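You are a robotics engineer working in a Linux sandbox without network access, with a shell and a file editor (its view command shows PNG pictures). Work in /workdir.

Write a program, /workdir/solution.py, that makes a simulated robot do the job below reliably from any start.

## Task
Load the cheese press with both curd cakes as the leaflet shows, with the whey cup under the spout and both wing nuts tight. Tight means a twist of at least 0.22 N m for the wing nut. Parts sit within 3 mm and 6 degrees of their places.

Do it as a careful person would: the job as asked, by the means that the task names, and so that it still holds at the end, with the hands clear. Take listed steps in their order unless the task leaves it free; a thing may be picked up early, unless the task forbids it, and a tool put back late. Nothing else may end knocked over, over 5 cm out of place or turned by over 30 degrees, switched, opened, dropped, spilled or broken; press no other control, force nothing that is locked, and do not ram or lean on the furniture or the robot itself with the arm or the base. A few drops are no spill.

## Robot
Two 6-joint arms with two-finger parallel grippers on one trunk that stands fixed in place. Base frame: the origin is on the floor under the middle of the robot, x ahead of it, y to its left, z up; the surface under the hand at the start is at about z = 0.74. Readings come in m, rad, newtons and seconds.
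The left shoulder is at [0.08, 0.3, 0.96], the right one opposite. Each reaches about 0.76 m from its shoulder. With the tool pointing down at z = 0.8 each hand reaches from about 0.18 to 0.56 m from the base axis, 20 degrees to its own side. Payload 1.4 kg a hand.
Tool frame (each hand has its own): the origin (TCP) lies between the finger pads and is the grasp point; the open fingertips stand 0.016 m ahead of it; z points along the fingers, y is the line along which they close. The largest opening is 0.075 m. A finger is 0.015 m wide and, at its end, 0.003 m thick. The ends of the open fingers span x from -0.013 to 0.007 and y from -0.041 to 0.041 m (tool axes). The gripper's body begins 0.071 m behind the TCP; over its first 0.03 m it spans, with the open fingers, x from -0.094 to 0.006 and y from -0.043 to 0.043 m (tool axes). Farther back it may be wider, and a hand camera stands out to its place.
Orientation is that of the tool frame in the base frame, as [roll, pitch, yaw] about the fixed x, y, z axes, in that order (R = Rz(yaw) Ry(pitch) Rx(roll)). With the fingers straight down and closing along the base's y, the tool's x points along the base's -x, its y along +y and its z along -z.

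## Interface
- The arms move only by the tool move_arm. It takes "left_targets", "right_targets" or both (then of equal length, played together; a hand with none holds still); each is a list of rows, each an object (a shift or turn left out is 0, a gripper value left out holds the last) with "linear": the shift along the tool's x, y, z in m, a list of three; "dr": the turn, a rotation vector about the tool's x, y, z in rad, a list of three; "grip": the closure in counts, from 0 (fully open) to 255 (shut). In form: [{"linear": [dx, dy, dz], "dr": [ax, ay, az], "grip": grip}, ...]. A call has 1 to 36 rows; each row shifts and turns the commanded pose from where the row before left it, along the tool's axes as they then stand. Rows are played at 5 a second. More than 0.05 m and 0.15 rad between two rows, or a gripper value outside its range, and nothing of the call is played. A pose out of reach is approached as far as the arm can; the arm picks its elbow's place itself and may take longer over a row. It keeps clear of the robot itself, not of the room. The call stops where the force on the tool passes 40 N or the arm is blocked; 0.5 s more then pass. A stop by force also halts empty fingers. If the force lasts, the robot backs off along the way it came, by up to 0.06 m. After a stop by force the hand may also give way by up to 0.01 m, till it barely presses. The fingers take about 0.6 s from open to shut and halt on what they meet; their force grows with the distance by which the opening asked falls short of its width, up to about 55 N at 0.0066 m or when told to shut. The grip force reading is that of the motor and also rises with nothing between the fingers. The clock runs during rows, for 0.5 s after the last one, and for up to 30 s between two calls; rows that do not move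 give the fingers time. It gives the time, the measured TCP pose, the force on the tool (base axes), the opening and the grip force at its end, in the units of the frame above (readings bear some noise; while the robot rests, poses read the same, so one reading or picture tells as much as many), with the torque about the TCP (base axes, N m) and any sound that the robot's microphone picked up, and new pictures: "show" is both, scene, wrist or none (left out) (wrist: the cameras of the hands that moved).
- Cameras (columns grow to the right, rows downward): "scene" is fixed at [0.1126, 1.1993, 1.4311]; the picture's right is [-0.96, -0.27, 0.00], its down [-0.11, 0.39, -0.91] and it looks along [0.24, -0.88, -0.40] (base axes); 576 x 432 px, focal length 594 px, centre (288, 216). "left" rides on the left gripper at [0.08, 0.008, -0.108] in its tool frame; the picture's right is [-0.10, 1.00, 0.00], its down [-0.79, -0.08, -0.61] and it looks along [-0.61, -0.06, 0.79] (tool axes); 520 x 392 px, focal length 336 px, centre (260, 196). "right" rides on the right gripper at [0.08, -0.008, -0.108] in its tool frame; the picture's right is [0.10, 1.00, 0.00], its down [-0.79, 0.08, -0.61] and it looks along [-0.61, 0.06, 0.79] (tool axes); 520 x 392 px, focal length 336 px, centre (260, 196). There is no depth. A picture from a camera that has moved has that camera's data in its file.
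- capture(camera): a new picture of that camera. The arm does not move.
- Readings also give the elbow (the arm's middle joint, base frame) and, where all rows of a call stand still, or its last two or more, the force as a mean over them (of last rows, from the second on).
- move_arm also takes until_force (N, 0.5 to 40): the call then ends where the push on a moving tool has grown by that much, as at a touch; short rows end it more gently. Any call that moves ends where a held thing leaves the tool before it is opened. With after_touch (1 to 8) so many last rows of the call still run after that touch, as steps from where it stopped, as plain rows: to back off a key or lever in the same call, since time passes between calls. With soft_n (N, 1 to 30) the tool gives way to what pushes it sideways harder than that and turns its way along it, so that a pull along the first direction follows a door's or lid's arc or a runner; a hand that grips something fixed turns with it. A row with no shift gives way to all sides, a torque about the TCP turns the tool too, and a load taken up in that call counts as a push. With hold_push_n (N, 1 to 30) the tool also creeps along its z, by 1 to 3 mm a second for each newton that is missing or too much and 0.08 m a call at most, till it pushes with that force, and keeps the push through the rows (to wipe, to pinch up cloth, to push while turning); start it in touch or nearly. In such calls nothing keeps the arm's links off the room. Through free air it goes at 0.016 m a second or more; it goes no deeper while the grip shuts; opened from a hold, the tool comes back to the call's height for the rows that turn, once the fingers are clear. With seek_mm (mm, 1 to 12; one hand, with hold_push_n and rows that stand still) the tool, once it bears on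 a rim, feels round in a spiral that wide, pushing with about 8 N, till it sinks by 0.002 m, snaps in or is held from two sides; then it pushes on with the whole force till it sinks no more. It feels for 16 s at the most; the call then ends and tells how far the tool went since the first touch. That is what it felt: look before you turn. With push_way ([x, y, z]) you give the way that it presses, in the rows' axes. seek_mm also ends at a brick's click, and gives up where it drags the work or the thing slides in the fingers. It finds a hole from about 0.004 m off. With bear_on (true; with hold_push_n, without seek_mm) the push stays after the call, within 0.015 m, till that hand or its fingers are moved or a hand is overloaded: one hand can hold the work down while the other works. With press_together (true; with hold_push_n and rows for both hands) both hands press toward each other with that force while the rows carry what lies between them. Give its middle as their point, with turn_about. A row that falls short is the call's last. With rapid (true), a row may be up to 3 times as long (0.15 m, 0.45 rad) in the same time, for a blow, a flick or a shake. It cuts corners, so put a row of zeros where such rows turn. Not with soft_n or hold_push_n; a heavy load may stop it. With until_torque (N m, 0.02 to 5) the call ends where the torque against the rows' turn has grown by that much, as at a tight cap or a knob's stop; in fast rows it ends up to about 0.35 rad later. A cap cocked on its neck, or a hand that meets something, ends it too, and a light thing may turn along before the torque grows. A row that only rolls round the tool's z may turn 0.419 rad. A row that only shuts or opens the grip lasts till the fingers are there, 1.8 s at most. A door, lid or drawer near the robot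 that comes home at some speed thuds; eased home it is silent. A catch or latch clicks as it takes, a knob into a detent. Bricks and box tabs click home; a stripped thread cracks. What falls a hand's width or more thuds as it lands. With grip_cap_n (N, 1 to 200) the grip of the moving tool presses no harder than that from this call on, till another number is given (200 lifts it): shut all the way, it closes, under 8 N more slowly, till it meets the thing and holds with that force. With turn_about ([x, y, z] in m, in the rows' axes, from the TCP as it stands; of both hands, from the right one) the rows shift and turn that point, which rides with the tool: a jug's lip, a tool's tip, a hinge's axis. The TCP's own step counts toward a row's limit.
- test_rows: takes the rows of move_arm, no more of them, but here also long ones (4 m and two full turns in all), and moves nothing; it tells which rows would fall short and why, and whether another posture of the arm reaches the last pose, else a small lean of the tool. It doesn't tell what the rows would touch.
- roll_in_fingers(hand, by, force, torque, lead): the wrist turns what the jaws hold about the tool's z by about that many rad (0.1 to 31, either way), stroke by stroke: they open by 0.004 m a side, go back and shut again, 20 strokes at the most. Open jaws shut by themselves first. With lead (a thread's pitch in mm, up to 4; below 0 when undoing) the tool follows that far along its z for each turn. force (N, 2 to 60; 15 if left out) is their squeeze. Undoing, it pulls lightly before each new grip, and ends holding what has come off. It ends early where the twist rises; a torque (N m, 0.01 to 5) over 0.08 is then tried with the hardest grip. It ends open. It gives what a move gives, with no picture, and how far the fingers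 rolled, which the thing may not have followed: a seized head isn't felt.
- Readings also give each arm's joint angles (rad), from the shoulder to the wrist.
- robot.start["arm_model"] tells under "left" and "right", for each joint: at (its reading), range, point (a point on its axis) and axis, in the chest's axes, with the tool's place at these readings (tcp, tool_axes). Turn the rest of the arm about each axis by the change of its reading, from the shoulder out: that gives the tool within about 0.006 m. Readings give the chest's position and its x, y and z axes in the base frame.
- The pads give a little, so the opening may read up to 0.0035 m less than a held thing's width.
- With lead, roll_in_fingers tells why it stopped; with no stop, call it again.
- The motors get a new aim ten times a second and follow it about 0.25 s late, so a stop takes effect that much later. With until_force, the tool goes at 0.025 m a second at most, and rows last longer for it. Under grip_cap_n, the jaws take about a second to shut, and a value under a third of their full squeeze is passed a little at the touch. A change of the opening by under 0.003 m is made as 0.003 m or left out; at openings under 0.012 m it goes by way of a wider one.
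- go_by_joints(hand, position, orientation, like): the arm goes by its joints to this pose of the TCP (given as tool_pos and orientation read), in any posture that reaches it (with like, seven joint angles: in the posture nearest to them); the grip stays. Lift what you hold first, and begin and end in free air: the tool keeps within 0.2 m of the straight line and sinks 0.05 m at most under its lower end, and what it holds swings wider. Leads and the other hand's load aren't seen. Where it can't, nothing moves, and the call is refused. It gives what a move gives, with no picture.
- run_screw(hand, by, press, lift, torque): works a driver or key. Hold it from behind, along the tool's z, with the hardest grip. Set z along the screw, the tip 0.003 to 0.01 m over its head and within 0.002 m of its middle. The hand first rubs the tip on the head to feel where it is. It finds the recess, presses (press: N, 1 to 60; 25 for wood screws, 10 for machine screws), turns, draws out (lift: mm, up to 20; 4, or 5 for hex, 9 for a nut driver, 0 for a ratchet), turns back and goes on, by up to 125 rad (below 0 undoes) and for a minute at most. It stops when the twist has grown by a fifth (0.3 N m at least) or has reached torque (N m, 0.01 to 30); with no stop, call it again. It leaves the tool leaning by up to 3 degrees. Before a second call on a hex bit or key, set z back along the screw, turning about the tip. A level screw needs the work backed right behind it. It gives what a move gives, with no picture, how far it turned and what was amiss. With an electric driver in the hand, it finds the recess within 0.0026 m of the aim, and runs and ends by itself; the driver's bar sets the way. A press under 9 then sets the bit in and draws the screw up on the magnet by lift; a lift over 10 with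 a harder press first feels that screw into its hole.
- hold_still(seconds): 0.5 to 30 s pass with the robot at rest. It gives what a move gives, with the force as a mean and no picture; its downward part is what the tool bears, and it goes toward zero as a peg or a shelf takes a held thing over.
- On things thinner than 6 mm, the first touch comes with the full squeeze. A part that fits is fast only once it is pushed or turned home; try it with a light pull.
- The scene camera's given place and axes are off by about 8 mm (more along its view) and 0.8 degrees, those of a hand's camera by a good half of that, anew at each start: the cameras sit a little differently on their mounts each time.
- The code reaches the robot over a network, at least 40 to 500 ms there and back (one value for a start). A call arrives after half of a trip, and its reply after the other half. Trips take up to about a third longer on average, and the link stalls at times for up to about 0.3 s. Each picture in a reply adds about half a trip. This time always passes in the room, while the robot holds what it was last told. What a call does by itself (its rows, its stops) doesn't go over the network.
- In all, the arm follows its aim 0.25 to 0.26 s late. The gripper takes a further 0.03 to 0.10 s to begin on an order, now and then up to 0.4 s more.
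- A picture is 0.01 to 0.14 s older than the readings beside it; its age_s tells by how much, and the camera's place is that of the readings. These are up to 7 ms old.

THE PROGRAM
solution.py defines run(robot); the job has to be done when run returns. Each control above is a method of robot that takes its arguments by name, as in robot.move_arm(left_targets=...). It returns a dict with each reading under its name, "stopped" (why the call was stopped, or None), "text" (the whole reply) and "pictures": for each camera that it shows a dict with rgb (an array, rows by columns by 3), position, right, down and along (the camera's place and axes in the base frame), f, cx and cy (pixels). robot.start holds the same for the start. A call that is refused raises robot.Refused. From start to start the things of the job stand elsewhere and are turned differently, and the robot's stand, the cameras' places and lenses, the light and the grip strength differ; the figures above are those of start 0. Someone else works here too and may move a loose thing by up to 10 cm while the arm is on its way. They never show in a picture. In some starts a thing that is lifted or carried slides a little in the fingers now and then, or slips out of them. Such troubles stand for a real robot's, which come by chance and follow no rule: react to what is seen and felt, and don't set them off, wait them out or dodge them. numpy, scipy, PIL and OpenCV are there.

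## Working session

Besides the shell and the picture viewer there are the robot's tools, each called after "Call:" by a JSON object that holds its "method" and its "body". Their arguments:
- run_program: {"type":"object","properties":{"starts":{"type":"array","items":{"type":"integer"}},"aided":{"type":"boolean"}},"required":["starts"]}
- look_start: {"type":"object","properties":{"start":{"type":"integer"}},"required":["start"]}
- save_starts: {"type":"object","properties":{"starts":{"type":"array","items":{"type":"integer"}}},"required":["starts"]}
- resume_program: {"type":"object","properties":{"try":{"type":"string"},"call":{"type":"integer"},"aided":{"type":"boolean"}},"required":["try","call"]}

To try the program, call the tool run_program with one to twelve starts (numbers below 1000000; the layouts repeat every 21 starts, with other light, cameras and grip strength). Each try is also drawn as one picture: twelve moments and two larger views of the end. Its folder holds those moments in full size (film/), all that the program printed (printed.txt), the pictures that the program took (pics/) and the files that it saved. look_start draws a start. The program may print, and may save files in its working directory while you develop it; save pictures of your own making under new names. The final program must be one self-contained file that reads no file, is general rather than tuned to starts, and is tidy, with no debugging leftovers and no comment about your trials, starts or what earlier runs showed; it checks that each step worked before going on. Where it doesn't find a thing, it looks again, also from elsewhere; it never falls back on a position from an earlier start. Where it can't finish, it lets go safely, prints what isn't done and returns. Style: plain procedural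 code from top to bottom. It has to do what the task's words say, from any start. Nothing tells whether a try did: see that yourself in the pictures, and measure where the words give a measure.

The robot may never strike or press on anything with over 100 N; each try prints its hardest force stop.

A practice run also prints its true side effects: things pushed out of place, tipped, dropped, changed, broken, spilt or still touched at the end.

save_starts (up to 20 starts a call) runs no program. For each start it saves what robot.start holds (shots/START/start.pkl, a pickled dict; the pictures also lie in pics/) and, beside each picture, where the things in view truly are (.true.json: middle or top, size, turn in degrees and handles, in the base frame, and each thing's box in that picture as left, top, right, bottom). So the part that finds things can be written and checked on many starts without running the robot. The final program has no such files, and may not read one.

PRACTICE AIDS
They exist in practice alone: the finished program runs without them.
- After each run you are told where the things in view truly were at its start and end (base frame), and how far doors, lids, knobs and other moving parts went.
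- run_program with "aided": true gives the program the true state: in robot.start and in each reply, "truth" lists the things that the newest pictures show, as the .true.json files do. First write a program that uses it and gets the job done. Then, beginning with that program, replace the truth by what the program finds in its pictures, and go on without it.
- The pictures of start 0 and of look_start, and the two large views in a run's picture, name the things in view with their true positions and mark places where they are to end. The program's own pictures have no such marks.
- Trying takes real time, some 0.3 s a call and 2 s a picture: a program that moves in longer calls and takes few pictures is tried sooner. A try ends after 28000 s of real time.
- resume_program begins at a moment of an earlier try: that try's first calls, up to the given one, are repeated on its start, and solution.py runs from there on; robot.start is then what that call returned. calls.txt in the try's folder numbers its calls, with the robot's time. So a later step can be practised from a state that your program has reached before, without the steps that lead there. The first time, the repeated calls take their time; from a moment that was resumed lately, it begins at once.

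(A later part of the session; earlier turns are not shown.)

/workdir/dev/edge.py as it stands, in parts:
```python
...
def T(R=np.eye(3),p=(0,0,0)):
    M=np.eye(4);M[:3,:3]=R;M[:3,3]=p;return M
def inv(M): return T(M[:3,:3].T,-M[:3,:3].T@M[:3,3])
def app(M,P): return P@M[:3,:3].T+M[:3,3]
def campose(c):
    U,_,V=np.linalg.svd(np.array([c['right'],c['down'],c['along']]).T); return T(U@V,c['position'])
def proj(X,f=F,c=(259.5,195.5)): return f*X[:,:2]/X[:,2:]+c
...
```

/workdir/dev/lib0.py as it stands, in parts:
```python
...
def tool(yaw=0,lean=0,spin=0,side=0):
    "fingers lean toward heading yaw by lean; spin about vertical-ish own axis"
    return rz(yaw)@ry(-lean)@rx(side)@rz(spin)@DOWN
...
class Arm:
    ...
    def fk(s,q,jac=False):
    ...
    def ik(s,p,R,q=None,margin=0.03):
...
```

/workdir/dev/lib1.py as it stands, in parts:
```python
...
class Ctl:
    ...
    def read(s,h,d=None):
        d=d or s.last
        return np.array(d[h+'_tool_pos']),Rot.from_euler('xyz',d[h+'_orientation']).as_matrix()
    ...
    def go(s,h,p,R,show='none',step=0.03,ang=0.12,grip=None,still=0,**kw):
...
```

View /workdir/start0/pics/000_scene.png

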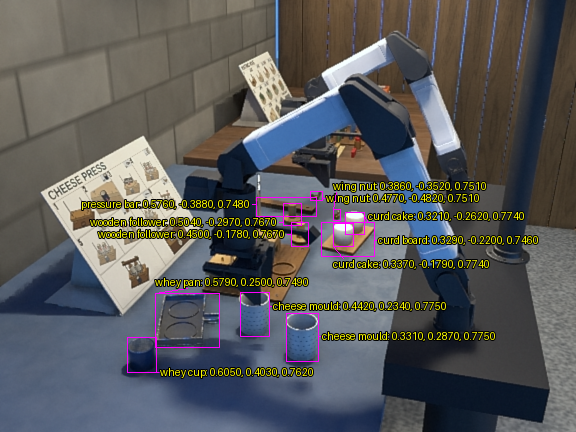

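```bash
cd /workdir; cat dev/ba2.py dev/kin1.py dev/mont.py dev/zoom.py; ls runs/004_start0 runs/004_start0/pics; cat runs/004_start0/printed.txt | cut -c1-220
```

```text
from ba1 import *
def gba(keys,sched,step=0.005,fobj=True):
    for W,sig in sched:
        S=shapes(V);nk=len(keys);no=3*len(objs);N=nk+no+6*len(views)
        Sk=[shapes({**V,k:V[k]+1e-6}) for k in keys]
        Js=[];rs=[];ws=[];tags=[]
        for vi,w in enumerate(views):
            C=cam(w)
            for i,idx,uv,n,P in samples(w,S,step):
                o=objs[i];M=pose(o);eye=app(inv(M),C[:3,3])
                off,wt=find_edges(w['img'],uv,n,W,sig)
                Jm=np.zeros((len(P),N));f=lambda C,M,P:((proj(app(inv(C)@M,P))-uv)*n).sum(1)/1e-6
                for a in range(6): Jm[:,nk+no+6*vi+a]=f(cam(w,w['d']+1e-6*np.eye(6)[a]),M,P)
                for a in range(3): Jm[:,nk+3*i+a]=f(C,pose(o,o['x']+1e-6*np.eye(3)[a]),P)
                for a in range(nk):
                    if repr(Sk[a][o['name']][0][1].tolist())!=repr(S[o['name']][0][1].tolist()) or any((x[1]!=y[1]).any() or (x[2] is not None and (x[2]!=y[2]).any()) for x,y in zip(Sk[a][o['name']],S[o['name']])):
                        P2=outline(Sk[a][o['name']],eye,step)[0]
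                        if len(P2)==len(outline(S[o['name']],eye,step)[0]): Jm[:,a]=f(C,M,P2[idx])
                Js.append(Jm);rs.append(off);ws.append(wt)
        Jm=np.vstack(Js);r=np.concatenate(rs);wt=np.concatenate(ws)
        pw=np.zeros(N);pr=np.zeros(N);pw[:nk]=1/.002
        for i,o in enumerate(objs):
            if o['t'] is not None: pw[nk+3*i:][:3]=[1/.0002,1/.0002,1/.004];pr[nk+3*i:][:3]=o['t']-o['x']
            else: pw[nk+3*i:][:3]=1
        for vi,w in enumerate(views): pw[nk+no+6*vi:][:6]=[1/.02]*3+[1/.1]*3;pr[nk+no+6*vi:][:6]=-w['d']
        x=np.zeros(N)
        for it in range(6):
            e=r-Jm@x;c=max(sig/4,0.35);ww=wt**2/(1+(e/c)**2)/c**2
            H=(Jm.T*ww)@Jm+np.diag(pw**2);x=np.linalg.solve(H,(Jm.T*ww)@r+pw**2*pr)
        for a,k in enumerate(keys): V[k]+=x[a]
        for i,o in enumerate(objs): o['x']+=x[nk+3*i:][:3]
        for vi,w in enumerate(views): w['d']=w['d']+x[nk+no+6*vi:][:6]
        print(W,'inl',np.mean(np.abs(r[wt>0])<.7).round(3),objs[0]['x'],flush=True)
if __name__=='__main__':
    objs[0]['x']+=[.009,.008,0]
    S=shapes(V)
    for w in views: coarse(w,S);fitcam(w,S,[(10,6),(8,4),(6,3)])
    gba([],[(10,6),(10,6),(8,5),(8,4),(6,3),(6,3)])
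    keys=[k for k in V if k not in('b_l','b_w','b_h','bd_l','bd_w','bd_h','m_h','c_h','f_h','k_h','n_f')]
    gba(keys,[(6,3),(6,3),(4,2),(4,2),(4,2),(3,1.5),(3,1.5),(3,1.2),(3,1.2)])
    print({k:round(float(v),4) for k,v in V.items()})
    for o in objs: print(o['name'],o['x'],None if o['t'] is None else (o['x']-o['t'])*1e3)
    S=shapes(V);ims=[]
    for w in views:
        print(w['h'],w['q'],w['d'][:3]*1e3,np.degrees(w['d'][3:]))
        ims.append(draw(w['rgb'],[(s[2],(255,0,0)) for s in samples(w,S)],2))
    pickle.dump((V,objs,[w['d'] for w in views]),open('d2.pkl','wb'))
    mont([ims[i][:480] for i in (3,7,11,20,22,27)],'m.png',2,0.9)
from ba1 import *
V2,o2,ds=pickle.load(open('d2.pkl','rb'))
V.update(V2);objs[:]=o2
S=shapes(V)
np.set_printoptions(precision=1)
for h in ('left','right'):
    a=Arm(L['start'],h);data=[];prev=a.q0
    for w,d in zip(views,ds):
        if w['h']!=h: continue
        w['d']=d;C=cam(w)
        sm=samples(w,S);P=np.vstack([app(pose(objs[s[0]]),s[4]) for s in sm]);uv=np.vstack([s[2] for s in sm]);n=np.vstack([s[3] for s in sm])
        Jm=np.array([((proj(app(inv(cam(w,d+1e-6*e)),P))-uv)*n).sum(1)/1e-6 for e in np.eye(6)]).T
        H=Jm.T@Jm/1.5**2;W=np.linalg.cholesky(np.linalg.inv(np.linalg.inv(H)+np.diag([.0005]*3+[.001]*3)**2)).T
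        pm=np.array(w['e']['d'][h+'_tool_pos']);Rm=Rot.from_euler('xyz',w['e']['d'][h+'_orientation']).as_matrix()
        q,_=a.ik(pm,Rm,w['q'],0)
        p,R,Jq,Pj=a.fk(q,True)
        # gravity torque: rough link masses
        com=[((Pj[1]+Pj[2])/2,1.0,1),((Pj[2]+Pj[3])/2,0.9,2),(Pj[4],0.45,3),(Pj[5],0.4,4),(Pj[5]+R[:,2]*0.04,0.7,5)]
        tau=np.array([sum(m*Jq[3:,j]@np.cross(c-Pj[j],[0,0,-9.81]) for c,m,k in com if k>=j) for j in range(6)])
        Cr=w['C0'];A=np.vstack([np.cross(Jq[3:].T,Cr[:3,3]-Pj).T,Jq[3:]])
        B=np.zeros((6,6));B[:3,:3]=R;B[3:,3:]=R
        data.append((A,B,W,d,tau,np.sign(q-prev)));prev=q
    for mode in ('off','off+sag','off+sag+bl'):
        rows=[];y=[]
        f=lambda A,B,tau,sg:np.hstack([A,B]+([A*tau] if 'sag' in mode else [])+([A*sg] if 'bl' in mode else []))
        for A,B,W,d,tau,sg in data: rows.append(W@f(A,B,tau,sg));y.append(W@d)
        pr=np.r_[[.05]*6,[.004]*3,[.008]*3,[.01]*6*('sag' in mode),[.01]*6*('bl' in mode)]
        M=np.vstack(rows+[np.diag(1/pr)]);yy=np.concatenate(y+[0*pr]);x=np.linalg.lstsq(M,yy,rcond=None)[0]
        print(h,mode,'chi',np.sqrt(np.mean((M@x-yy)**2)));print(x.reshape(-1,6)*1e3)
        if mode!='off':
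            for A,B,W,d,tau,sg in data:
                r=d-f(A,B,tau,sg)@x
                jr=np.linalg.solve((W@A).T@(W@A)+np.eye(6)/.01**2,(W@A).T@W@r)
                if mode=='off+sag': print('   ',r*1e3,'joint',jr*1e3,sg.astype(int),tau,round(np.linalg.norm(W@r),1),round(np.linalg.norm(W@(r-A@jr)),1))
import sys
from PIL import Image, ImageDraw
def mont(files,out,cols,scale=1.0,labels=None):
    ims=[Image.open(f).convert('RGB') if isinstance(f,str) else Image.fromarray(f) for f in files]
    w=int(max(i.width for i in ims)*scale);h=int(max(i.height for i in ims)*scale)
    rows=(len(ims)+cols-1)//cols
    M=Image.new('RGB',(w*cols,h*rows))
    for k,i in enumerate(ims):
        i=i.resize((int(i.width*scale),int(i.height*scale)),Image.LANCZOS)
        d=ImageDraw.Draw(i); d.text((3,3),labels[k] if labels else (files[k][-30:] if isinstance(files[k],str) else str(k)),fill=(255,255,0))
        M.paste(i,((k%cols)*w,(k//cols)*h))
    M.save(out)
if __name__=='__main__':
    mont(sys.argv[4:],sys.argv[1],int(sys.argv[2]),float(sys.argv[3]))
import sys
from PIL import Image, ImageDraw
def zoom(f,box,s,out,grid=20):
    i=(Image.open(f) if isinstance(f,str) else Image.fromarray(f)).convert('RGB').crop(box); i=i.resize((i.width*s,i.height*s),Image.BICUBIC)
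    d=ImageDraw.Draw(i)
    if grid:
        for x in range((box[0]//grid+1)*grid,box[2],grid):
            d.line([((x-box[0])*s,0),((x-box[0])*s,6)],fill=(0,255,0)); d.text(((x-box[0])*s-8,8),str(x),fill=(0,255,0))
        for y in range((box[1]//grid+1)*grid,box[3],grid):
            d.line([(0,(y-box[1])*s),(6,(y-box[1])*s)],fill=(0,255,0)); d.text((8,(y-box[1])*s-5),str(y),fill=(0,255,0))
    i.save(out); return i
if __name__=='__main__':
    zoom(sys.argv[1],tuple(map(int,sys.argv[2:6])),int(sys.argv[6]),sys.argv[7])
runs/004_start0:
calls.txt
film
film.png
log.pkl
pics
printed.txt
solution.py

runs/004_start0/pics:
000_left.json
000_left.png
000_right.json
000_right.png
000_scene.json
000_scene.png
003_left.json
003_left.png
004_left.json
004_left.png
006_left.json
006_left.png
007_left.json
007_left.png
008_left.json
008_left.png
010_left.json
010_left.png
011_left.json
011_left.png
012_left.json
012_left.png
014_left.json
014_left.png
015_left.json
015_left.png
017_left.json
017_left.png
018_left.json
018_left.png
019_left.json
019_left.png
019_scene.json
019_scene.png
020_right.json
020_right.png
021_right.json
021_right.png
023_right.json
023_right.png
024_right.json
024_right.png
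025_right.json
025_right.png
027_right.json
027_right.png
028_right.json
028_right.png
029_right.json
029_right.png
031_right.json
031_right.png
032_right.json
032_right.png
034_right.json
034_right.png
035_right.json
035_right.png
036_right.json
036_right.png
036_scene.json
036_scene.png
left hand would fall short: row 1 (row 1: joint 4 at its end (1 is at the shoulder); short by 0.175 m and 0.0 rad; no clear posture reaches the last pose from here)
{'stopped': None, 'text': 'every row is in reach', 'every row is in reach': '', 'truth': [{'name': 'whey pan', 'centre': [0.579, 0.25, 0.749], 'size': [0.166, 0.12, 0.018], 'yaw': -70.0, 'tilt': 0, 'foot_top_z': [0.74, 0
left t 2.1 cmd [0.36 0.3  1.  ] err mm [  2.    3.6 -10.4] deg [ 0.8768  0.1672 -0.4307] F [-0.7, 0.1, -2.4] q [-0.002  0.098  1.669  1.176  1.583 -0.012]
skip (0.52, 0, 0.78) 0.4 -0.6 0.6 [0.4177 0.07   1.0224] [ 0.572   0.6657  0.742   1.4759  1.5645 -0.0274]
skip (0.52, 0, 0.78) 0.4 -1.2 0.6 [0.4751 0.1156 1.0224] [ 0.4283  0.7952  0.4978  1.4759  1.4167 -0.7588]
skip (0.52, 0, 0.78) 0.4 -1.6 0.55 [0.5233 0.1117 1.0283] [ 0.4153  0.8337  0.4887  1.3893  1.4127 -1.18  ]
skip (0.52, 0, 0.78) 0.4 -2.0 0.5 [0.5613 0.0902 1.0336] [ 0.4421  0.8521  0.505   1.3742  1.4525 -1.564 ]
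skip (0.52, 0, 0.78) 0.36 0.0 0.55 [0.4292 0.     0.9942] [0.663  1.0751 0.0949 1.4759 1.6762 0.6557]
left t 5.6 cmd [0.379  0.     0.9651] err mm [-4.4932  6.5     1.9006] deg [-0.0757  1.1677 -0.8153] F [-2.6, 2.6, -1.1] q [0.791 0.466 1.297 1.084 1.847 0.735]
left t 7.7 cmd [0.377  0.0442 0.9572] err mm [-0.4617  0.5531 -5.9869] deg [1.4427 1.076  0.8219] F [2.5, -2.0, 0.2] q [0.749 0.187 1.792 0.621 1.838 0.382]
left t 9.7 cmd [0.3764 0.0982 0.9547] err mm [-0.5951 -1.0454 -5.1065] deg [1.2211 1.2758 1.197 ] F [1.3, -2.7, 0.7] q [ 0.571 -0.099  2.204  0.244  1.567 -0.01 ]
left t 12.1 cmd [0.457  0.1622 0.9547] err mm [0.5487 0.6291 1.6935] deg [ 0.5549 -0.731   1.1991] F [-3.7, -0.9, -1.2] q [ 0.148  0.232  1.778  0.616  0.901 -0.855]
left t 14.5 cmd [0.3475 0.118  1.0006] err mm [  3.3733  -0.4953 -11.9924] deg [ 0.0912  1.0851 -1.1046] F [0.4, 0.9, -2.1] q [ 0.548  0.024  1.785  0.883  1.531 -0.059]
left t 16.9 cmd [0.4008 0.28   1.0136] err mm [-0.0146 -3.8     1.6941] deg [-1.0092 -1.0002 -1.2544] F [-4.2, 0.8, -1.6] q [0.059 0.325 1.292 1.386 1.559 0.04 ]
left t 19.4 cmd [0.4303 0.2323 0.9447] err mm [-2.173   0.7028 11.5366] deg [-1.1524 -0.5518 -0.4786] F [0.3, 1.2, 1.7] q [0.161 0.354 1.484 1.129 1.703 0.742]
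left t 22.6 cmd [0.4303 0.3277 0.9447] err mm [5.027  0.8972 0.9366] deg [ 0.964  -1.322   0.7232] F [0.3, -0.4, -1.3] q [-0.059  0.351  1.531  1.058  1.452 -0.637]
left t 24.9 cmd [0.5037 0.3    0.9034] err mm [-8.8489 -0.6     4.0034] deg [-0.8687  1.0563 -0.6813] F [-4.7, 0.5, -1.3] q [-0.005  0.641  1.25   1.047  1.552 -0.014]
left t 27.1 cmd [0.3827 0.3    0.9327] err mm [ 9.5725 -1.2    -6.1221] deg [-1.0071 -0.5484 -0.3044] F [4.4, 1.1, -0.3] q [-0.003  0.482  1.452  1.276  1.553 -0.01 ]
left t 29.1 cmd [0.4171 0.4098 0.9301] err mm [-5.8081 -3.8253  2.8652] deg [-0.8626  0.3598 -0.7233] F [-4.4, -0.5, -0.3] q [-0.297  0.541  1.319  1.269  1.559 -0.009]
left t 30.7 cmd [0.33 0.35 0.95] err mm [ 0.  -2.  -0.3] deg [-1.0292  1.4751  1.6512] F [3.3, 1.2, 0.5] q [-0.164  0.206  1.721  1.241  1.557 -0.134]
right t 32.9 cmd [ 0.36 -0.3   1.  ] err mm [  5.4  -0.4 -11.4] deg [-0.6056  1.371   0.6653] F [-0.4, -0.7, -1.8] q [ 0.005  0.131  1.637  1.197  1.58  -0.009]
skip (0.52, 0, 0.78) 0.4 -0.6 0.6 [ 0.4177 -0.07    1.0224] [ 0.5719  0.6661  0.7412  1.4759  1.5647 -0.0273]
skip (0.52, 0, 0.78) 0.4 -1.2 0.6 [ 0.4751 -0.1156  1.0224] [ 0.428   0.7974  0.4943  1.4759  1.4167 -0.7589]
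skip (0.52, 0, 0.78) 0.4 -1.6 0.55 [ 0.5233 -0.1117  1.0283] [ 0.4147  0.8465  0.4587  1.3797  1.4125 -1.1802]
skip (0.52, 0, 0.78) 0.4 -2.0 0.5 [ 0.5613 -0.0902  1.0336] [ 0.4412  0.8667  0.4717  1.3599  1.4515 -1.5631]
skip (0.52, 0, 0.78) 0.36 0.0 0.55 [0.4292 0.     0.9942] [0.663  1.0751 0.0949 1.4759 1.6764 0.6559]
right t 36.4 cmd [0.379  0.     0.9651] err mm [-5.5932  0.9     4.9006] deg [0.9193 0.1971 0.904 ] F [-3.7, -2.4, -1.3] q [0.805 0.464 1.29  1.072 1.852 0.749]
right t 38.4 cmd [ 0.377  -0.0442  0.9572] err mm [-1.0617 -0.0531 -6.1869] deg [-1.6568  1.1298 -0.9519] F [2.5, 3.3, 0.7] q [0.752 0.19  1.789 0.627 1.843 0.386]
right t 40.4 cmd [ 0.3764 -0.0982  0.9547] err mm [ 0.6049  0.2454 -4.4065] deg [-1.0899  1.2262 -1.229 ] F [2.6, 2.4, 1.1] q [ 0.565 -0.099  2.201  0.246  1.562 -0.012]
right t 42.9 cmd [ 0.457  -0.1622  0.9547] err mm [-0.6513 -0.6291  2.4935] deg [-0.5014 -0.7514 -1.1996] F [-3.9, -0.5, -1.9] q [ 0.148  0.229  1.782  0.62   0.901 -0.855]
right t 45.3 cmd [ 0.3475 -0.118   1.0006] err mm [  0.1733   2.4953 -13.3924] deg [-0.0559  1.6678  1.2783] F [-0.2, -0.9, -2.2] q [ 0.557  0.026  1.785  0.888  1.529 -0.052]
right t 47.8 cmd [ 0.4008 -0.28    1.0136] err mm [-0.7146  7.7     3.3941] deg [ 1.007  -1.06    0.9684] F [-4.0, -0.3, -1.8] q [0.07  0.323 1.286 1.391 1.56  0.054]
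right t 50.2 cmd [ 0.4303 -0.2323  0.9447] err mm [-2.173   1.3972 10.6366] deg [ 1.1861 -0.5016  0.7644] F [0.5, -1.0, 1.5] q [0.166 0.356 1.485 1.126 1.703 0.744]
right t 53.5 cmd [ 0.4303 -0.3277  0.9447] err mm [ 3.627  -2.4972  0.3366] deg [-0.961  -0.832  -0.8834] F [-1.3, 0.9, 0.0] q [-0.065  0.353  1.531  1.065  1.452 -0.639]
right t 55.7 cmd [ 0.5037 -0.3     0.9034] err mm [-8.0489  0.9     3.4034] deg [0.9796 1.0577 0.8201] F [-3.1, -0.9, -1.0] q [-0.005  0.646  1.244  1.049  1.55  -0.014]
right t 57.9 cmd [ 0.3827 -0.3     0.9327] err mm [ 7.3725  0.4    -8.5221] deg [ 1.0055 -0.1478  0.2436] F [3.5, 0.1, 0.8] q [-0.007  0.48   1.464  1.272  1.553 -0.01 ]
right t 59.9 cmd [ 0.4171 -0.4098  0.9301] err mm [-4.4081  3.3253  3.1652] deg [0.6367 0.0091 0.7234] F [-3.5, 0.7, -0.9] q [-0.297  0.539  1.319  1.264  1.56  -0.009]
right t 61.5 cmd [ 0.33 -0.35  0.95] err mm [ 2.4 -0.2 -0.6] deg [ 0.9063  0.9621 -1.5312] F [3.5, -1.0, 2.4] q [-0.168  0.209  1.717  1.234  1.557 -0.141]
```

```bash
cd /workdir; python3 dev/mont.py dev/m.png 4 0.9 $(ls runs/004_start0/pics/*.png | head -31 | tail -28 | awk 'NR%2==1' | head -12); cat dev/ba1.py
```

```text
from shapes import *
import sys
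from scipy.optimize import least_squares
from mont import mont
L=pickle.load(open('/workdir/runs/004_start0/log.pkl','rb'))
objs=[dict(name='press',x=np.array([.528,.0007,-.0336]),z=0.74,t=None)]
for t in L['start']['truth']:
    if t['name'] in shapes(V):
        x=np.array([*t['centre'][:2],np.radians(t['yaw'])])
        if t['name']=='whey pan': x[2]+=np.pi/2; x[:2]+=0.0175*np.array([np.cos(x[2]),np.sin(x[2])])
        objs.append(dict(name=t['name'],x=x.copy(),z=t['foot_top_z'][0],t=x.copy()))
views=[]
for e in [dict(h=h,d=L['start']) for h in ('left','right')]+L['log']:
    h=e['h'];c=e['d']['pictures'][h]
    views.append(dict(h=h,rgb=c['rgb'],img=prep(c['rgb']),C0=campose(c),q=np.array(e['d'][h+'_joint angles'])[J],d=np.zeros(6),e=e))
mask={}
for h in ('left','right'):
    mx=np.sort(np.array([w['rgb'].max(2) for w in views if w['h']==h]),0)[-2]
    m=cv2.morphologyEx((mx<105).astype(np.uint8),cv2.MORPH_OPEN,np.ones((3,3)));m[:135]=0
    m=cv2.morphologyEx(m,cv2.MORPH_CLOSE,np.ones((15,15)));m[330:]=1
    mask[h]=cv2.dilate(m,np.ones((9,9)))>0
def pose(o,x=None):
    x=o['x'] if x is None else x
    return T(rz(x[2]),[x[0],x[1],o['z']])
def cam(w,d=None):
    d=w['d'] if d is None else d
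    return T(rv(d[3:])@w['C0'][:3,:3],w['C0'][:3,3]+d[:3])
def samples(w,S,step=0.005):
    C=cam(w);out=[]
    for i,o in enumerate(objs):
        M=pose(o);eye=app(inv(M),C[:3,3]);P,D,_=outline(S[o['name']],eye,step)
        Pw=app(M,P);X=app(inv(C),Pw);ok=X[:,2]>.05
        uv=proj(X);ok&=(uv>4).all(1)&(uv<(515,387)).all(1)
        if not ok.any(): continue
        ok[ok]&=~mask[w['h']][uv[ok,1].astype(int),uv[ok,0].astype(int)]
        for o2 in objs:
            M2=inv(pose(o2));ok[ok]&=~hidden(S[o2['name']],app(M2,Pw[ok]),app(M2,C[:3,3]),grow=0 if o2 is o or o['name']=='curd cake' else .001)
        t=proj(app(inv(C)@M,P+1e-4*D))-uv;t/=np.linalg.norm(t,axis=1)[:,None]
        if ok.any(): out.append((i,np.flatnonzero(ok),uv[ok],np.c_[-t[ok,1],t[ok,0]],P[ok]))
    return out
def fitcam(w,S,sched):
    for W,sig in sched:
        sm=samples(w,S);P=np.vstack([app(pose(objs[s[0]]),s[4]) for s in sm]);uv=np.vstack([s[2] for s in sm]);n=np.vstack([s[3] for s in sm])
        off,wt=find_edges(w['img'],uv,n,W,sig);tg=(uv*n).sum(1)+off
        f=lambda d:np.r_[wt*((proj(app(inv(cam(w,d)),P))*n).sum(1)-tg)/(sig/4),d[:3]/.006,d[3:]/.05]
        w['d']=least_squares(f,w['d'],loss='cauchy',x_scale=[.01]*3+[.03]*3).x
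    return np.mean(np.abs(off[wt>0])<1)
def coarse(w,S):
    best=None
    sm=samples(w,S);P=np.vstack([app(pose(objs[s[0]]),s[4]) for s in sm]);n=np.vstack([s[3] for s in sm])
    im=cv2.GaussianBlur(w['img'],(0,0),1.5);gx=cv2.Sobel(im,-1,1,0)/8;gy=cv2.Sobel(im,-1,0,1)/8
    R0=w['C0'][:3,:3]
    for a in np.arange(-.1,.1,.007):
      for b in np.arange(-.1,.1,.007):
        for c in np.arange(-.06,.061,.02):
            d=np.r_[0,0,0,R0@[a,b,c]];uv=np.clip(np.round(proj(app(inv(cam(w,d)),P))),0,(519,391)).astype(int)
            g=np.linalg.norm(gx[uv[:,1],uv[:,0]]*n[:,:1]+gy[uv[:,1],uv[:,0]]*n[:,1:],axis=1);s=np.mean(g/(g+8))
            if best is None or s>best[0]: best=(s,d)
    w['d']=best[1]
if __name__=='__main__':
    S=shapes(V);ims=[]
    for w in views:
        coarse(w,S);g=fitcam(w,S,[(10,6),(8,4),(6,3),(4,2),(3,1.5)])
        print(w['h'],w['q'],w['d'][:3]*1e3,np.degrees(w['d'][3:]),round(g,2))
        ims.append(draw(w['rgb'],[(s[2],(255,0,0)) for s in samples(w,S)],2))
    pickle.dump([w['d'] for w in views],open('d1.pkl','wb'))
    mont(ims,'m.png',6,0.31)
```

View /workdir/dev/m.png

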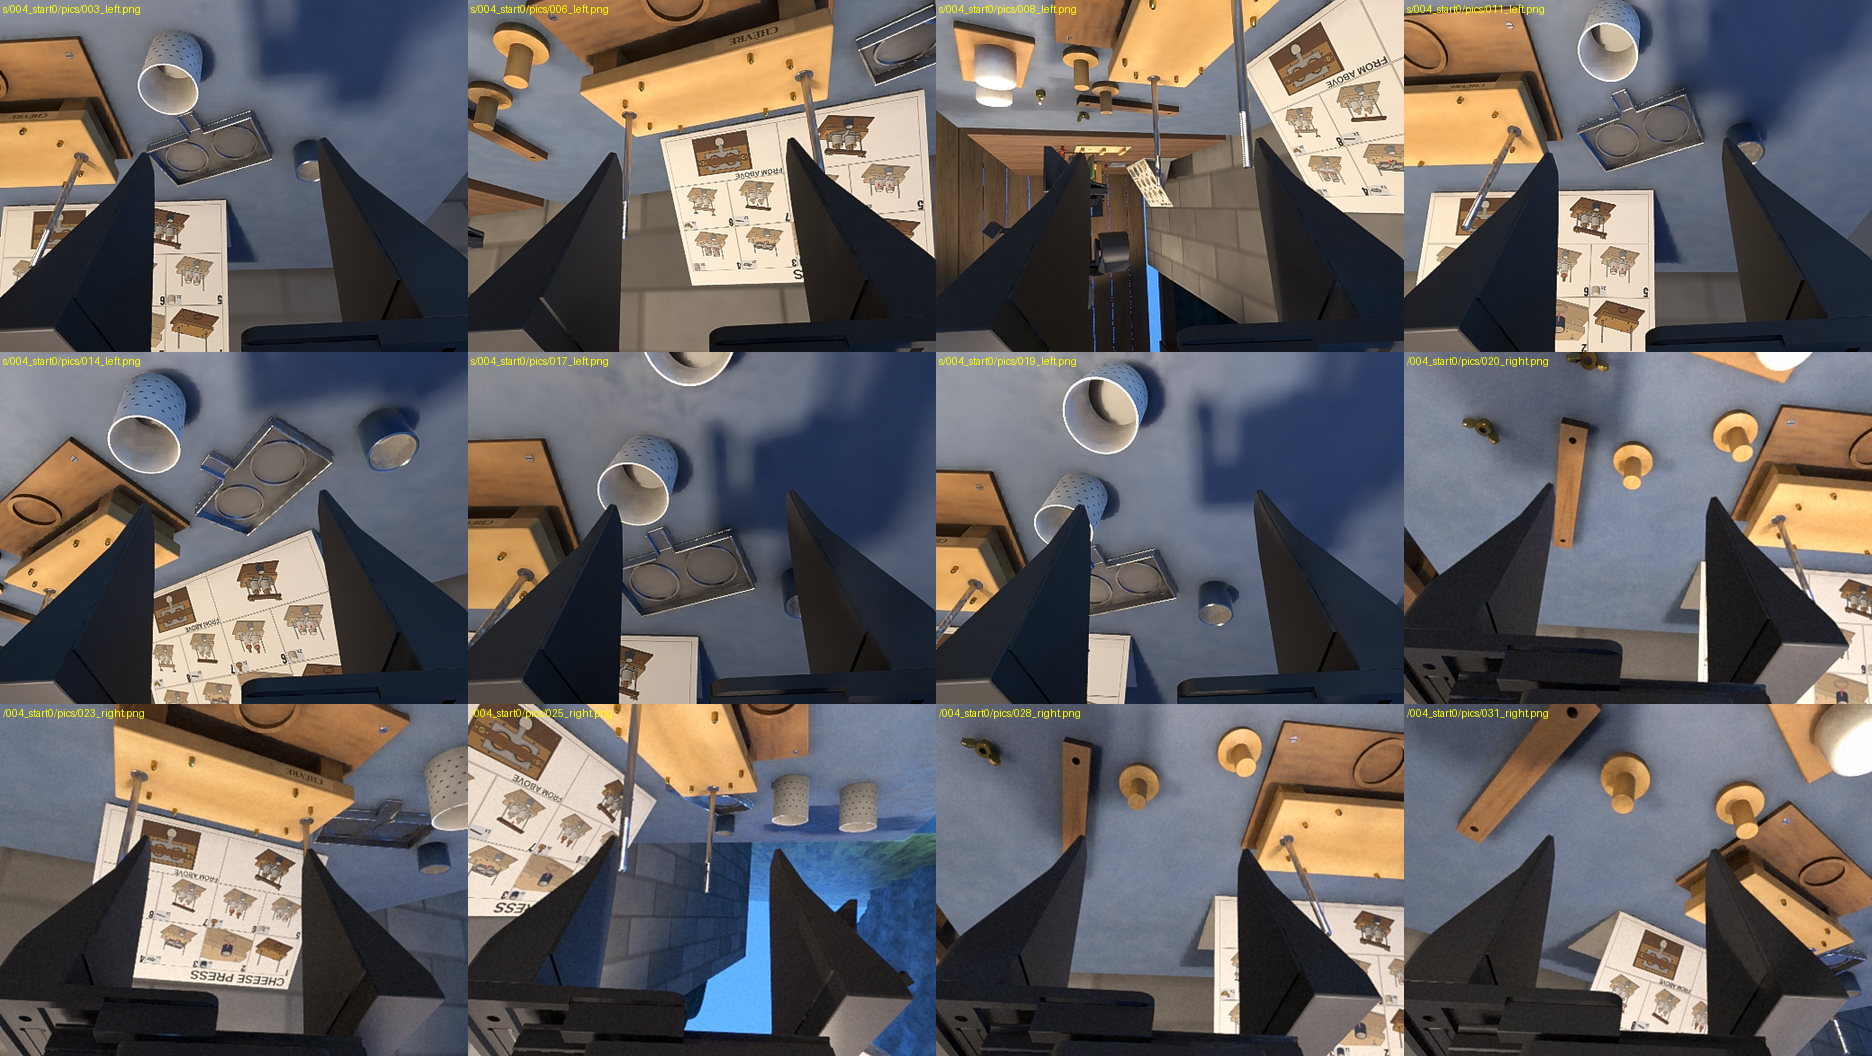

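```bash
cd /workdir; cat dev/fing.py; python3 - <<'E'
import sys; sys.path.insert(0,'dev')
from edge import *
import glob
for s in [0,1,2,3,4,5,6,7,8,9,10,11]:
    d=pickle.load(open(f'shots/{s}/start.pkl','rb'))
    for h in ('left','right'):
        c=d['pictures'][h];Tt=T(Rot.from_euler('xyz',d[h+'_orientation']).as_matrix(),d[h+'_tool_pos'])
        M=inv(Tt)@campose(c)
        tips=proj(app(inv(M),np.array([[-0.003,-.039,.016],[-.003,.039,.016]])),c['f'])
        print(s,h,M[:3,3],M[:3,2],round(c['f'],1),c['cx'],c['cy'],tips.round(0).ravel(),d[h+'_grip_width'])
d=pickle.load(open('shots/0/start.pkl','rb'))
print(d['arm_model']['left']); print(d.keys()); print(d['text'][:1500]); print({k:v for k,v in d['pictures']['left'].items() if k!='rgb'})
E
python3 dev/mont.py dev/m.png 4 0.75 shots/{0,1,2,3,4,5}/pics/*{left,right}.png
```

```text
from edge import *
L=pickle.load(open('/workdir/runs/007_start0/log.pkl','rb'))
R=np.array([[-0.0975,0.9952,0],[-0.787,-0.077,-0.6122],[-0.6093,-0.0597,0.7907]]).T;U,_,Vt=np.linalg.svd(R);R=U@Vt
# rectified: right = tool y
al=np.array([-0.6104,0,0.7921]);Rr=np.array([[0,1,0],np.cross(al,[0,1,0]),al]).T
K=np.array([[F,0,259.5],[0,F,195.5],[0,0,1]]);K2=np.array([[F*2,0,600],[0,F*2,200],[0,0,1]])
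H=K2@Rr.T@R@np.linalg.inv(K)
data=[]
for e in L['log']:
    d=e['d']
    if e['h']=='left' and 'left' in d.get('pictures',{}):
        g=d['pictures']['left']['rgb'].astype(np.float32).mean(2)
        g=cv2.warpPerspective(g,H,(1200,640),flags=cv2.INTER_CUBIC,borderValue=0)
        data.append((d['left_grip_width'],g));print(d['left_grip_width'],d['left_grasp_force'])
def crossings(row,th):
    s=row<th;i=np.flatnonzero(s[1:]!=s[:-1]);return i+(th-row[i])/(row[i+1]-row[i]),s[i]
cam=np.array([0.08,0.008,-0.108])
for v in list(range(130,170,4))+list(range(170,560,20)):
    E=[[],[],[],[]]
    for w,g in data[:5]:
        row=g[v];th=100 if v<380 else 62
        x,dark=crossings(cv2.GaussianBlur(row[None],(0,0),.7)[0],th)
        # dark runs that hold the finger
        mid=600-0.008/0.13*2*F
        for k,sg in enumerate((-1,1)):
            dep=0.143-(v-130)/430*0.05
            u=600+(sg*(w/2+0.002)-0.0075)/dep*2*F
            runs=[(x[i],x[i+1]) for i in range(len(x)-1) if not dark[i] and x[i]-12<u<x[i+1]+12]
            if runs:
                a,b=max(runs,key=lambda r:r[1]-r[0]);E[2*k].append((w,a));E[2*k+1].append((w,b))
    out=[]
    for k,e in enumerate(E):
        if len(e)<3: out.append(np.full(4,np.nan));continue
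        e=np.array(e);sg=-1 if k<2 else 1
        if k in(0,3) and v>400: e=e[1:]
        c=np.polyfit(sg*e[:,0]/2,e[:,1],1);Z=2*F/c[0];P=cam+Rr@np.array([(c[1]-600)/2/F*Z,(v-200)/2/F*Z,Z])
        out.append(np.r_[P*1e3,np.abs(np.polyval(c,sg*e[:,0]/2)-e[:,1]).max()])
    print(v,' | '.join(' '.join('%6.1f'%x for x in o) for o in out))
0 left [ 0.081   0.0079 -0.1078] [-0.609  -0.0583  0.791 ] 335.6 260.0 196.0 [174. 182. 348. 168.] 0.075
0 right [ 0.0798 -0.008  -0.1085] [-0.6083  0.0599  0.7914] 335.6 260.0 196.0 [171. 165. 345. 179.] 0.075
1 left [ 0.0796  0.0069 -0.108 ] [-0.609  -0.0605  0.7909] 335.6 260.0 196.0 [176. 179. 352. 165.] 0.0749
1 right [ 0.0797 -0.0082 -0.1089] [-0.609   0.0595  0.791 ] 335.6 260.0 196.0 [172. 164. 346. 179.] 0.0749
2 left [ 0.08    0.0072 -0.1084] [-0.6093 -0.0595  0.7907] 335.6 260.0 196.0 [176. 179. 350. 165.] 0.075
2 right [ 0.08   -0.0079 -0.1082] [-0.6104  0.0593  0.7899] 335.6 260.0 196.0 [171. 165. 345. 179.] 0.075
3 left [ 0.0797  0.0085 -0.1081] [-0.6104 -0.0594  0.7899] 335.6 260.0 196.0 [172. 179. 347. 165.] 0.075
3 right [ 0.08   -0.008  -0.1085] [-0.611   0.0614  0.7893] 335.6 260.0 196.0 [170. 164. 345. 179.] 0.075
4 left [ 0.0808  0.0086 -0.1078] [-0.6098 -0.0588  0.7903] 335.6 260.0 196.0 [172. 182. 347. 167.] 0.0751
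4 right [ 0.08   -0.0079 -0.1087] [-0.6089  0.0612  0.7909] 335.6 260.0 196.0 [170. 165. 344. 179.] 0.0751
5 left [ 0.0799  0.0069 -0.108 ] [-0.6093 -0.059   0.7907] 335.6 260.0 196.0 [176. 180. 351. 165.] 0.075
5 right [ 0.0796 -0.0079 -0.1084] [-0.6095  0.0614  0.7904] 335.6 260.0 196.0 [170. 164. 345. 179.] 0.075
6 left [ 0.0789  0.0069 -0.1082] [-0.6095 -0.0586  0.7906] 335.6 260.0 196.0 [175. 178. 351. 163.] 0.075
6 right [ 0.0794 -0.0078 -0.1088] [-0.6093  0.0602  0.7906] 335.6 260.0 196.0 [170. 164. 345. 178.] 0.075
7 left [ 0.0784  0.0082 -0.108 ] [-0.6097 -0.0602  0.7903] 335.6 260.0 196.0 [173. 177. 349. 163.] 0.075
7 right [ 0.0796 -0.0077 -0.1088] [-0.6095  0.0605  0.7905] 335.6 260.0 196.0 [170. 164. 344. 178.] 0.075
8 left [ 0.0808  0.0084 -0.1067] [-0.6067 -0.06    0.7927] 335.6 260.0 196.0 [173. 184. 348. 170.] 0.0749
8 right [ 0.0798 -0.0078 -0.1089] [-0.6077  0.06    0.7919] 335.6 260.0 196.0 [170. 165. 344. 179.] 0.0749
9 left [ 0.0754  0.0082 -0.1032] [-0.6093 -0.0596  0.7907] 335.6 260.0 196.0 [168. 178. 351. 163.] 0.075
9 right [ 0.0782 -0.0076 -0.107 ] [-0.6093  0.0594  0.7907] 335.6 260.0 196.0 [169. 164. 346. 178.] 0.075
10 left [ 0.0784  0.0077 -0.1081] [-0.6086 -0.0589  0.7913] 335.6 260.0 196.0 [173. 177. 349. 163.] 0.0749
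10 right [ 0.0794 -0.0077 -0.1085] [-0.6089  0.0592  0.7911] 335.6 260.0 196.0 [170. 164. 345. 179.] 0.0749
11 left [ 0.0798  0.0085 -0.108 ] [-0.6076 -0.0578  0.7922] 335.6 260.0 196.0 [172. 181. 347. 166.] 0.0751
11 right [ 0.0799 -0.0078 -0.1087] [-0.6083  0.0607  0.7914] 335.6 260.0 196.0 [170. 165. 344. 179.] 0.0751
{'at': [-0.00209, 0.46408, 0.0, 1.63991, 1.02119, 1.58424, -0.01553], 'range': [[-2.58309, 3.01942], [-1.53589, 2.05949], [0.0, 0.0], [0.03491, 3.05433], [-1.53589, 1.53589], [0.03491, 3.10669], [-2.05949, 2.05949]], 'point': [[0.06, 0.3, -0.0409], [0.08, 0.3, 0.0], [0.08, 0.3, 0.0], [0.1982, 0.3003, 0.2361], [0.4397, 0.3008, 0.1632], [0.4804, 0.3009, 0.0899], [0.4415, 0.3013, 0.0539]], 'axis': [[0.0, 0.0, -1.0], [-0.0022, 1.0, 0.0], [0.0, 0.0, 0.0], [-0.0022, 1.0, 0.0], [-0.0022, 1.0, 0.0], [0.9999, 0.0022, 0.0164], [-0.0163, -0.0135, 0.9998]], 'slides': [False, False, False, False, False, False, False], 'tcp': [0.3996, 0.3037, -0.0777], 'tool_axes': [[-0.9998, 0.0133, -0.0162], [0.0131, 0.9998, 0.0138], [0.0163, 0.0135, -0.9998]]}
dict_keys(['stopped', 'text', 'time', 'left_tool_pos', 'left_orientation', 'left_contact_force', 'left_wrist_torque', 'left_grip_width', 'left_grasp_force', 'left_joint angles', 'left_elbow', 'right_tool_pos', 'right_orientation', 'right_contact_force', 'right_wrist_torque', 'right_grip_width', 'right_grasp_force', 'right_joint angles', 'right_elbow', 'chest position', 'chest axes', 'pictures', 'arm_model'])
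time: 0.0
left_tool_pos: [0.3998, 0.3037, 0.8822]
left_orientation: [3.128, 0.016, 3.127]
left_contact_force: [-0.1, -0.6, 0.8]
left_wrist_torque: [0.0, 0.01, 0.02]
left_grip_width: 0.075
left_grasp_force: 0.1
left_joint angles: [-0.002, 0.464, 0.0, 1.641, 1.021, 1.585, -0.016]
left_elbow: [0.198, 0.3001, 1.1961]
right_tool_pos: [0.3987, -0.3004, 0.883]
right_orientation: [-3.131, 0.014, -3.124]
right_contact_force: [0.1, 0.8, 1.0]
right_wrist_torque: [0.0, -0.03, 0.02]
right_grip_width: 0.075
right_grasp_force: 0.0
right_joint angles: [0.005, 0.463, 0.0, 1.639, 1.026, 1.581, -0.012]
right_elbow: [0.1982, -0.299, 1.1959]
chest position: [-0.0002, 0.0001, 0.9599]
chest axes: [[1.0, 0.0, 0.0], [0.0, 1.0, 0.0], [0.0, 0.0, 1.0]]
{'position': array([0.3172, 0.3113, 0.9888]), 'right': array([0.1112, 0.9937, 0.0163]), 'down': array([ 0.776 , -0.097 ,  0.6232]), 'along': array([ 0.6209, -0.0566, -0.7819]), 'f': 335.6, 'cx': 260.0, 'cy': 196.0, 'age_s': 0.087}
```

View /workdir/dev/m.png

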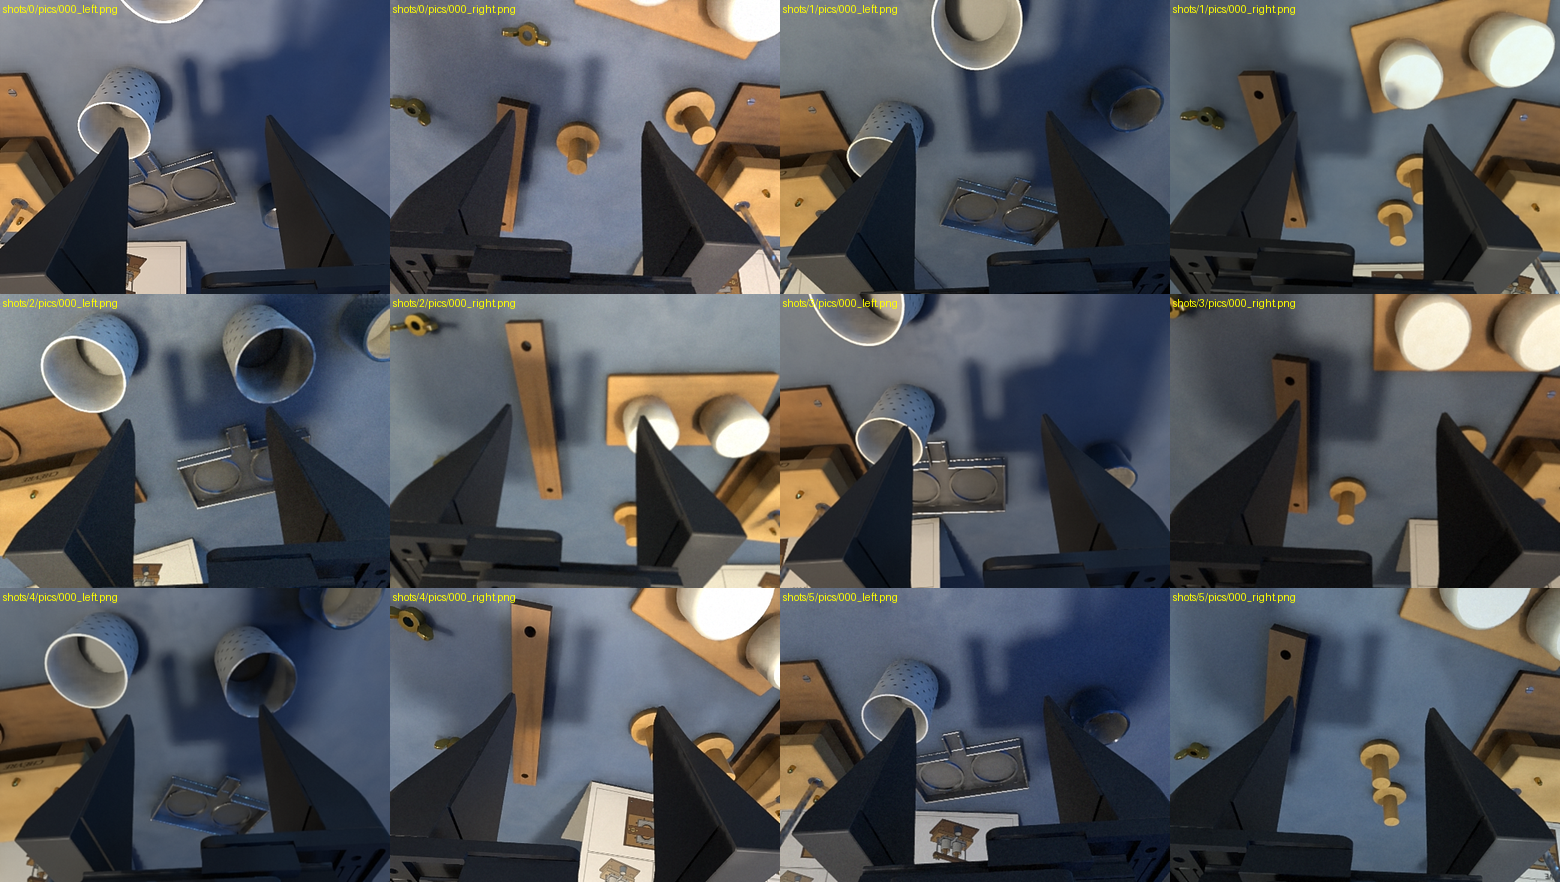

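```bash
cd /workdir; ls runs/007_start0/pics | grep png | tr '\n' ' '; python3 dev/mont.py dev/m.png 3 1.15 $(ls runs/007_start0/pics/*right.png | tail -7 | head -6); cat dev/gz.py
```

```text
000_left.png 000_right.png 000_scene.png 006_left.png 007_left.png 008_left.png 010_left.png 011_left.png 012_left.png 014_left.png 020_right.png 022_right.png 025_right.png 028_right.png 030_right.png 033_right.png 035_right.png import sys; sys.path.insert(0,'/workdir/dev')
from zoom import zoom
from PIL import Image
import numpy as np
def g(f,gam=0.55): return (255*(np.array(Image.open(f).convert('RGB'))/255.)**gam).astype(np.uint8)
if __name__=='__main__':
    D='/workdir/runs/007_start0/pics/'
    a=zoom(g(D+'020_right.png'),(160,60,350,300),4,'/tmp/a.png');b=zoom(g(D+'025_right.png'),(200,60,350,300),4,'/tmp/a.png');c=zoom(g(D+'028_right.png'),(180,60,350,300),3,'/tmp/a.png')
    M=Image.new('RGB',(a.width+b.width+c.width,a.height));M.paste(a,(0,0));M.paste(b,(a.width,0));M.paste(c,(a.width+b.width,0));M.save('/workdir/dev/z.png')
    a=zoom(g(D+'006_left.png',.45),(0,140,520,392),3,'/workdir/dev/z2.png')
```

View /workdir/dev/m.png

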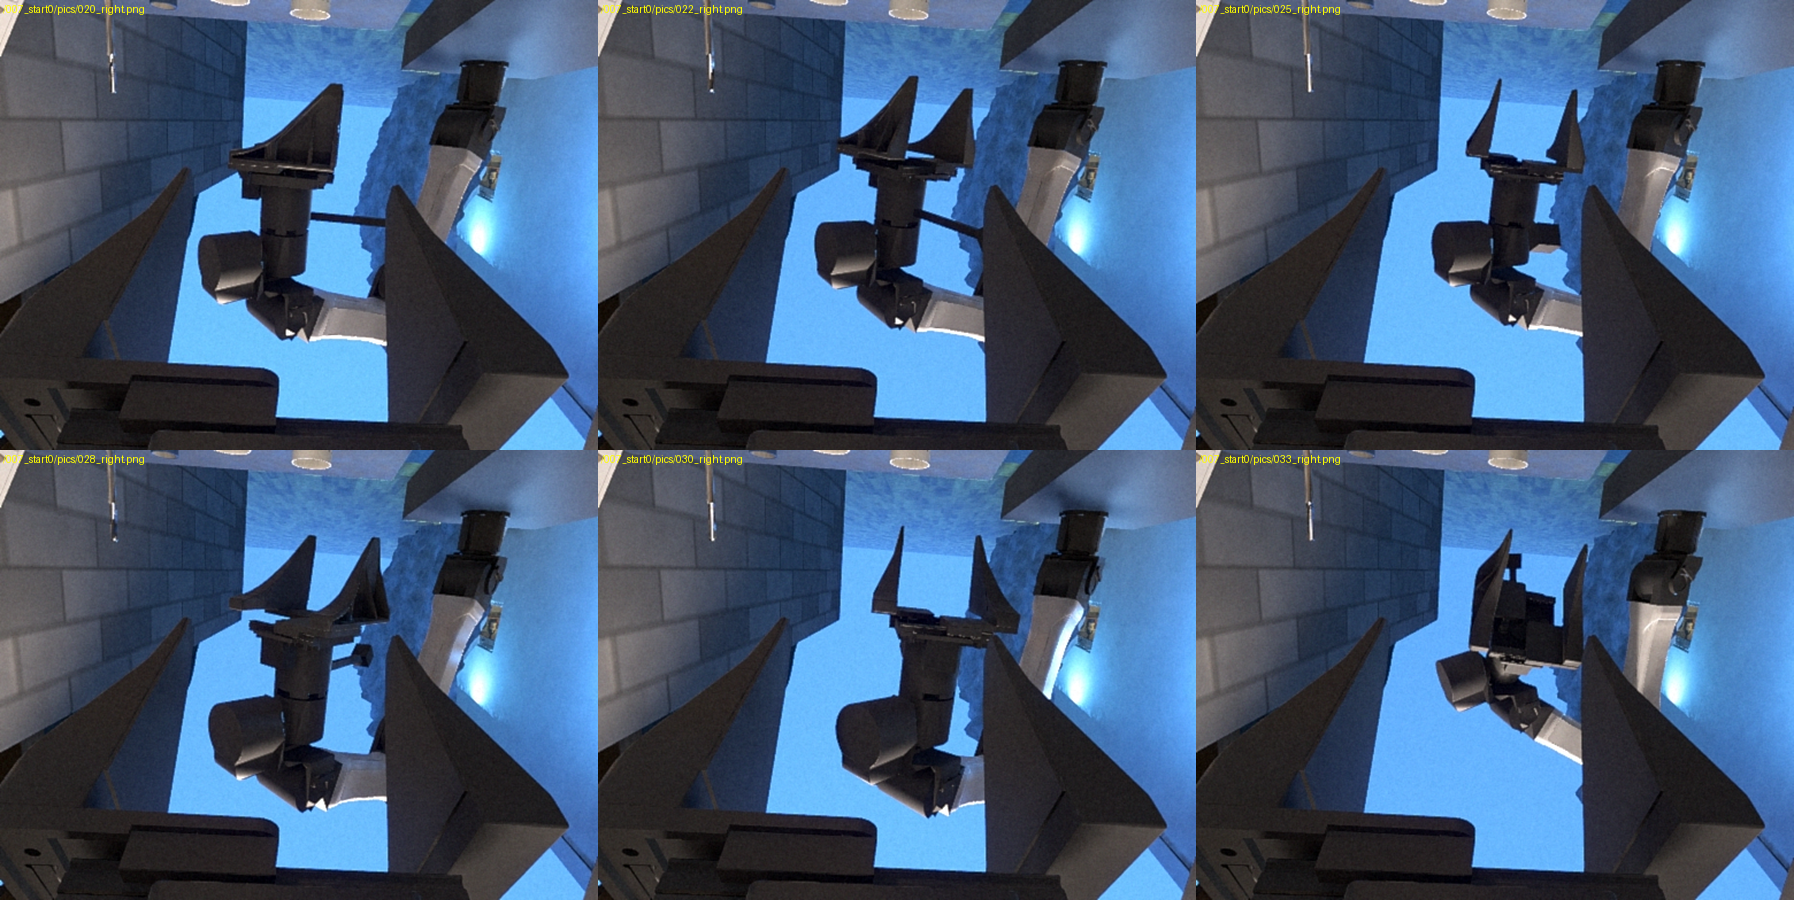

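```bash
cd /workdir; cat > solution.py <<'E'
import sys,os; sys.path.insert(0,'/workdir/dev')
from lib1 import *
def run(robot):
    c=Ctl(robot); rng=np.random.default_rng(1); out=[]
    H=('left','right'); qc={}; 
    for h,sg in (('left',1),('right',-1)):
        c.go(h,[0.40,0.3*sg,1.0],tool(0,0.5))
        p=np.array([0.52,0.24*sg,0.97]);R=tool(-0.2*sg,0.6)
        c.last=robot.go_by_joints(hand=h,position=[float(x) for x in p],orientation=[float(x) for x in Rot.from_matrix(R).as_euler('xyz')])
        print(c.last['text'])
        qc[h]=c.arm[h].ik(p,R,c.q(h))[0]; c.cmd[h]=(p,R)
    home={h:qc[h].copy() for h in H}
    def qr(h): return c.arm[h].ik(*c.read(h),c.q(h),0)[0]
    D=np.array([9,24,18,21,19,14])*1e-3
    lag={h:np.array([-D,D]) for h in H}
    for it in range(130):
        rows={};n=(1,3)[it%2];want={}
        for h in H:
            q=qr(h); step=rng.choice([0,0,.002,.004,.006,.01,.02,.04],6)*np.where(rng.random(6)<.5+(home[h]-q)/.1,1,-1)
            new=np.where(step==0,qc[h],q+step+np.where(step>0,lag[h][1],lag[h][0]))
            rows[h+'_targets']=c.rows(h,*c.arm[h].fk(new),n=n if np.linalg.norm(c.arm[h].fk(new)[0]-c.cmd[h][0])<.045 and np.abs(new-qc[h]).sum()<.14 else 3)
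            want[h]=(q,qc[h],new,step); qc[h]=new; c.cmd[h]=c.arm[h].fk(new)
        m=max(len(r) for r in rows.values())+1
        for k in rows: rows[k]=rows[k]+[{'linear':[0,0,0]}]*(m-len(rows[k]))
        c.last=robot.move_arm(**rows)
        for h in H:
            q,old,new,step=want[h];q1=qr(h)
            for j in range(6):
                if abs(q1[j]-q[j])>.004 and step[j]: lag[h][int(q1[j]>q[j]),j]+=0.3*(new[j]-q1[j]-lag[h][int(q1[j]>q[j]),j])
            out.append((h,m,q,old,new,step,q1,c.last[h+'_contact_force']))
        if it%10==9:
            a={h:qr(h) for h in H}; c.last=robot.hold_still(seconds=3)
            print('creep',[(qr(h)-a[h]).round(4)*1e3 for h in H])
    print(c.last['text']); print(lag)
    pickle.dump(out,open('fr.pkl','wb'))
E
```

```text
(no output)
```

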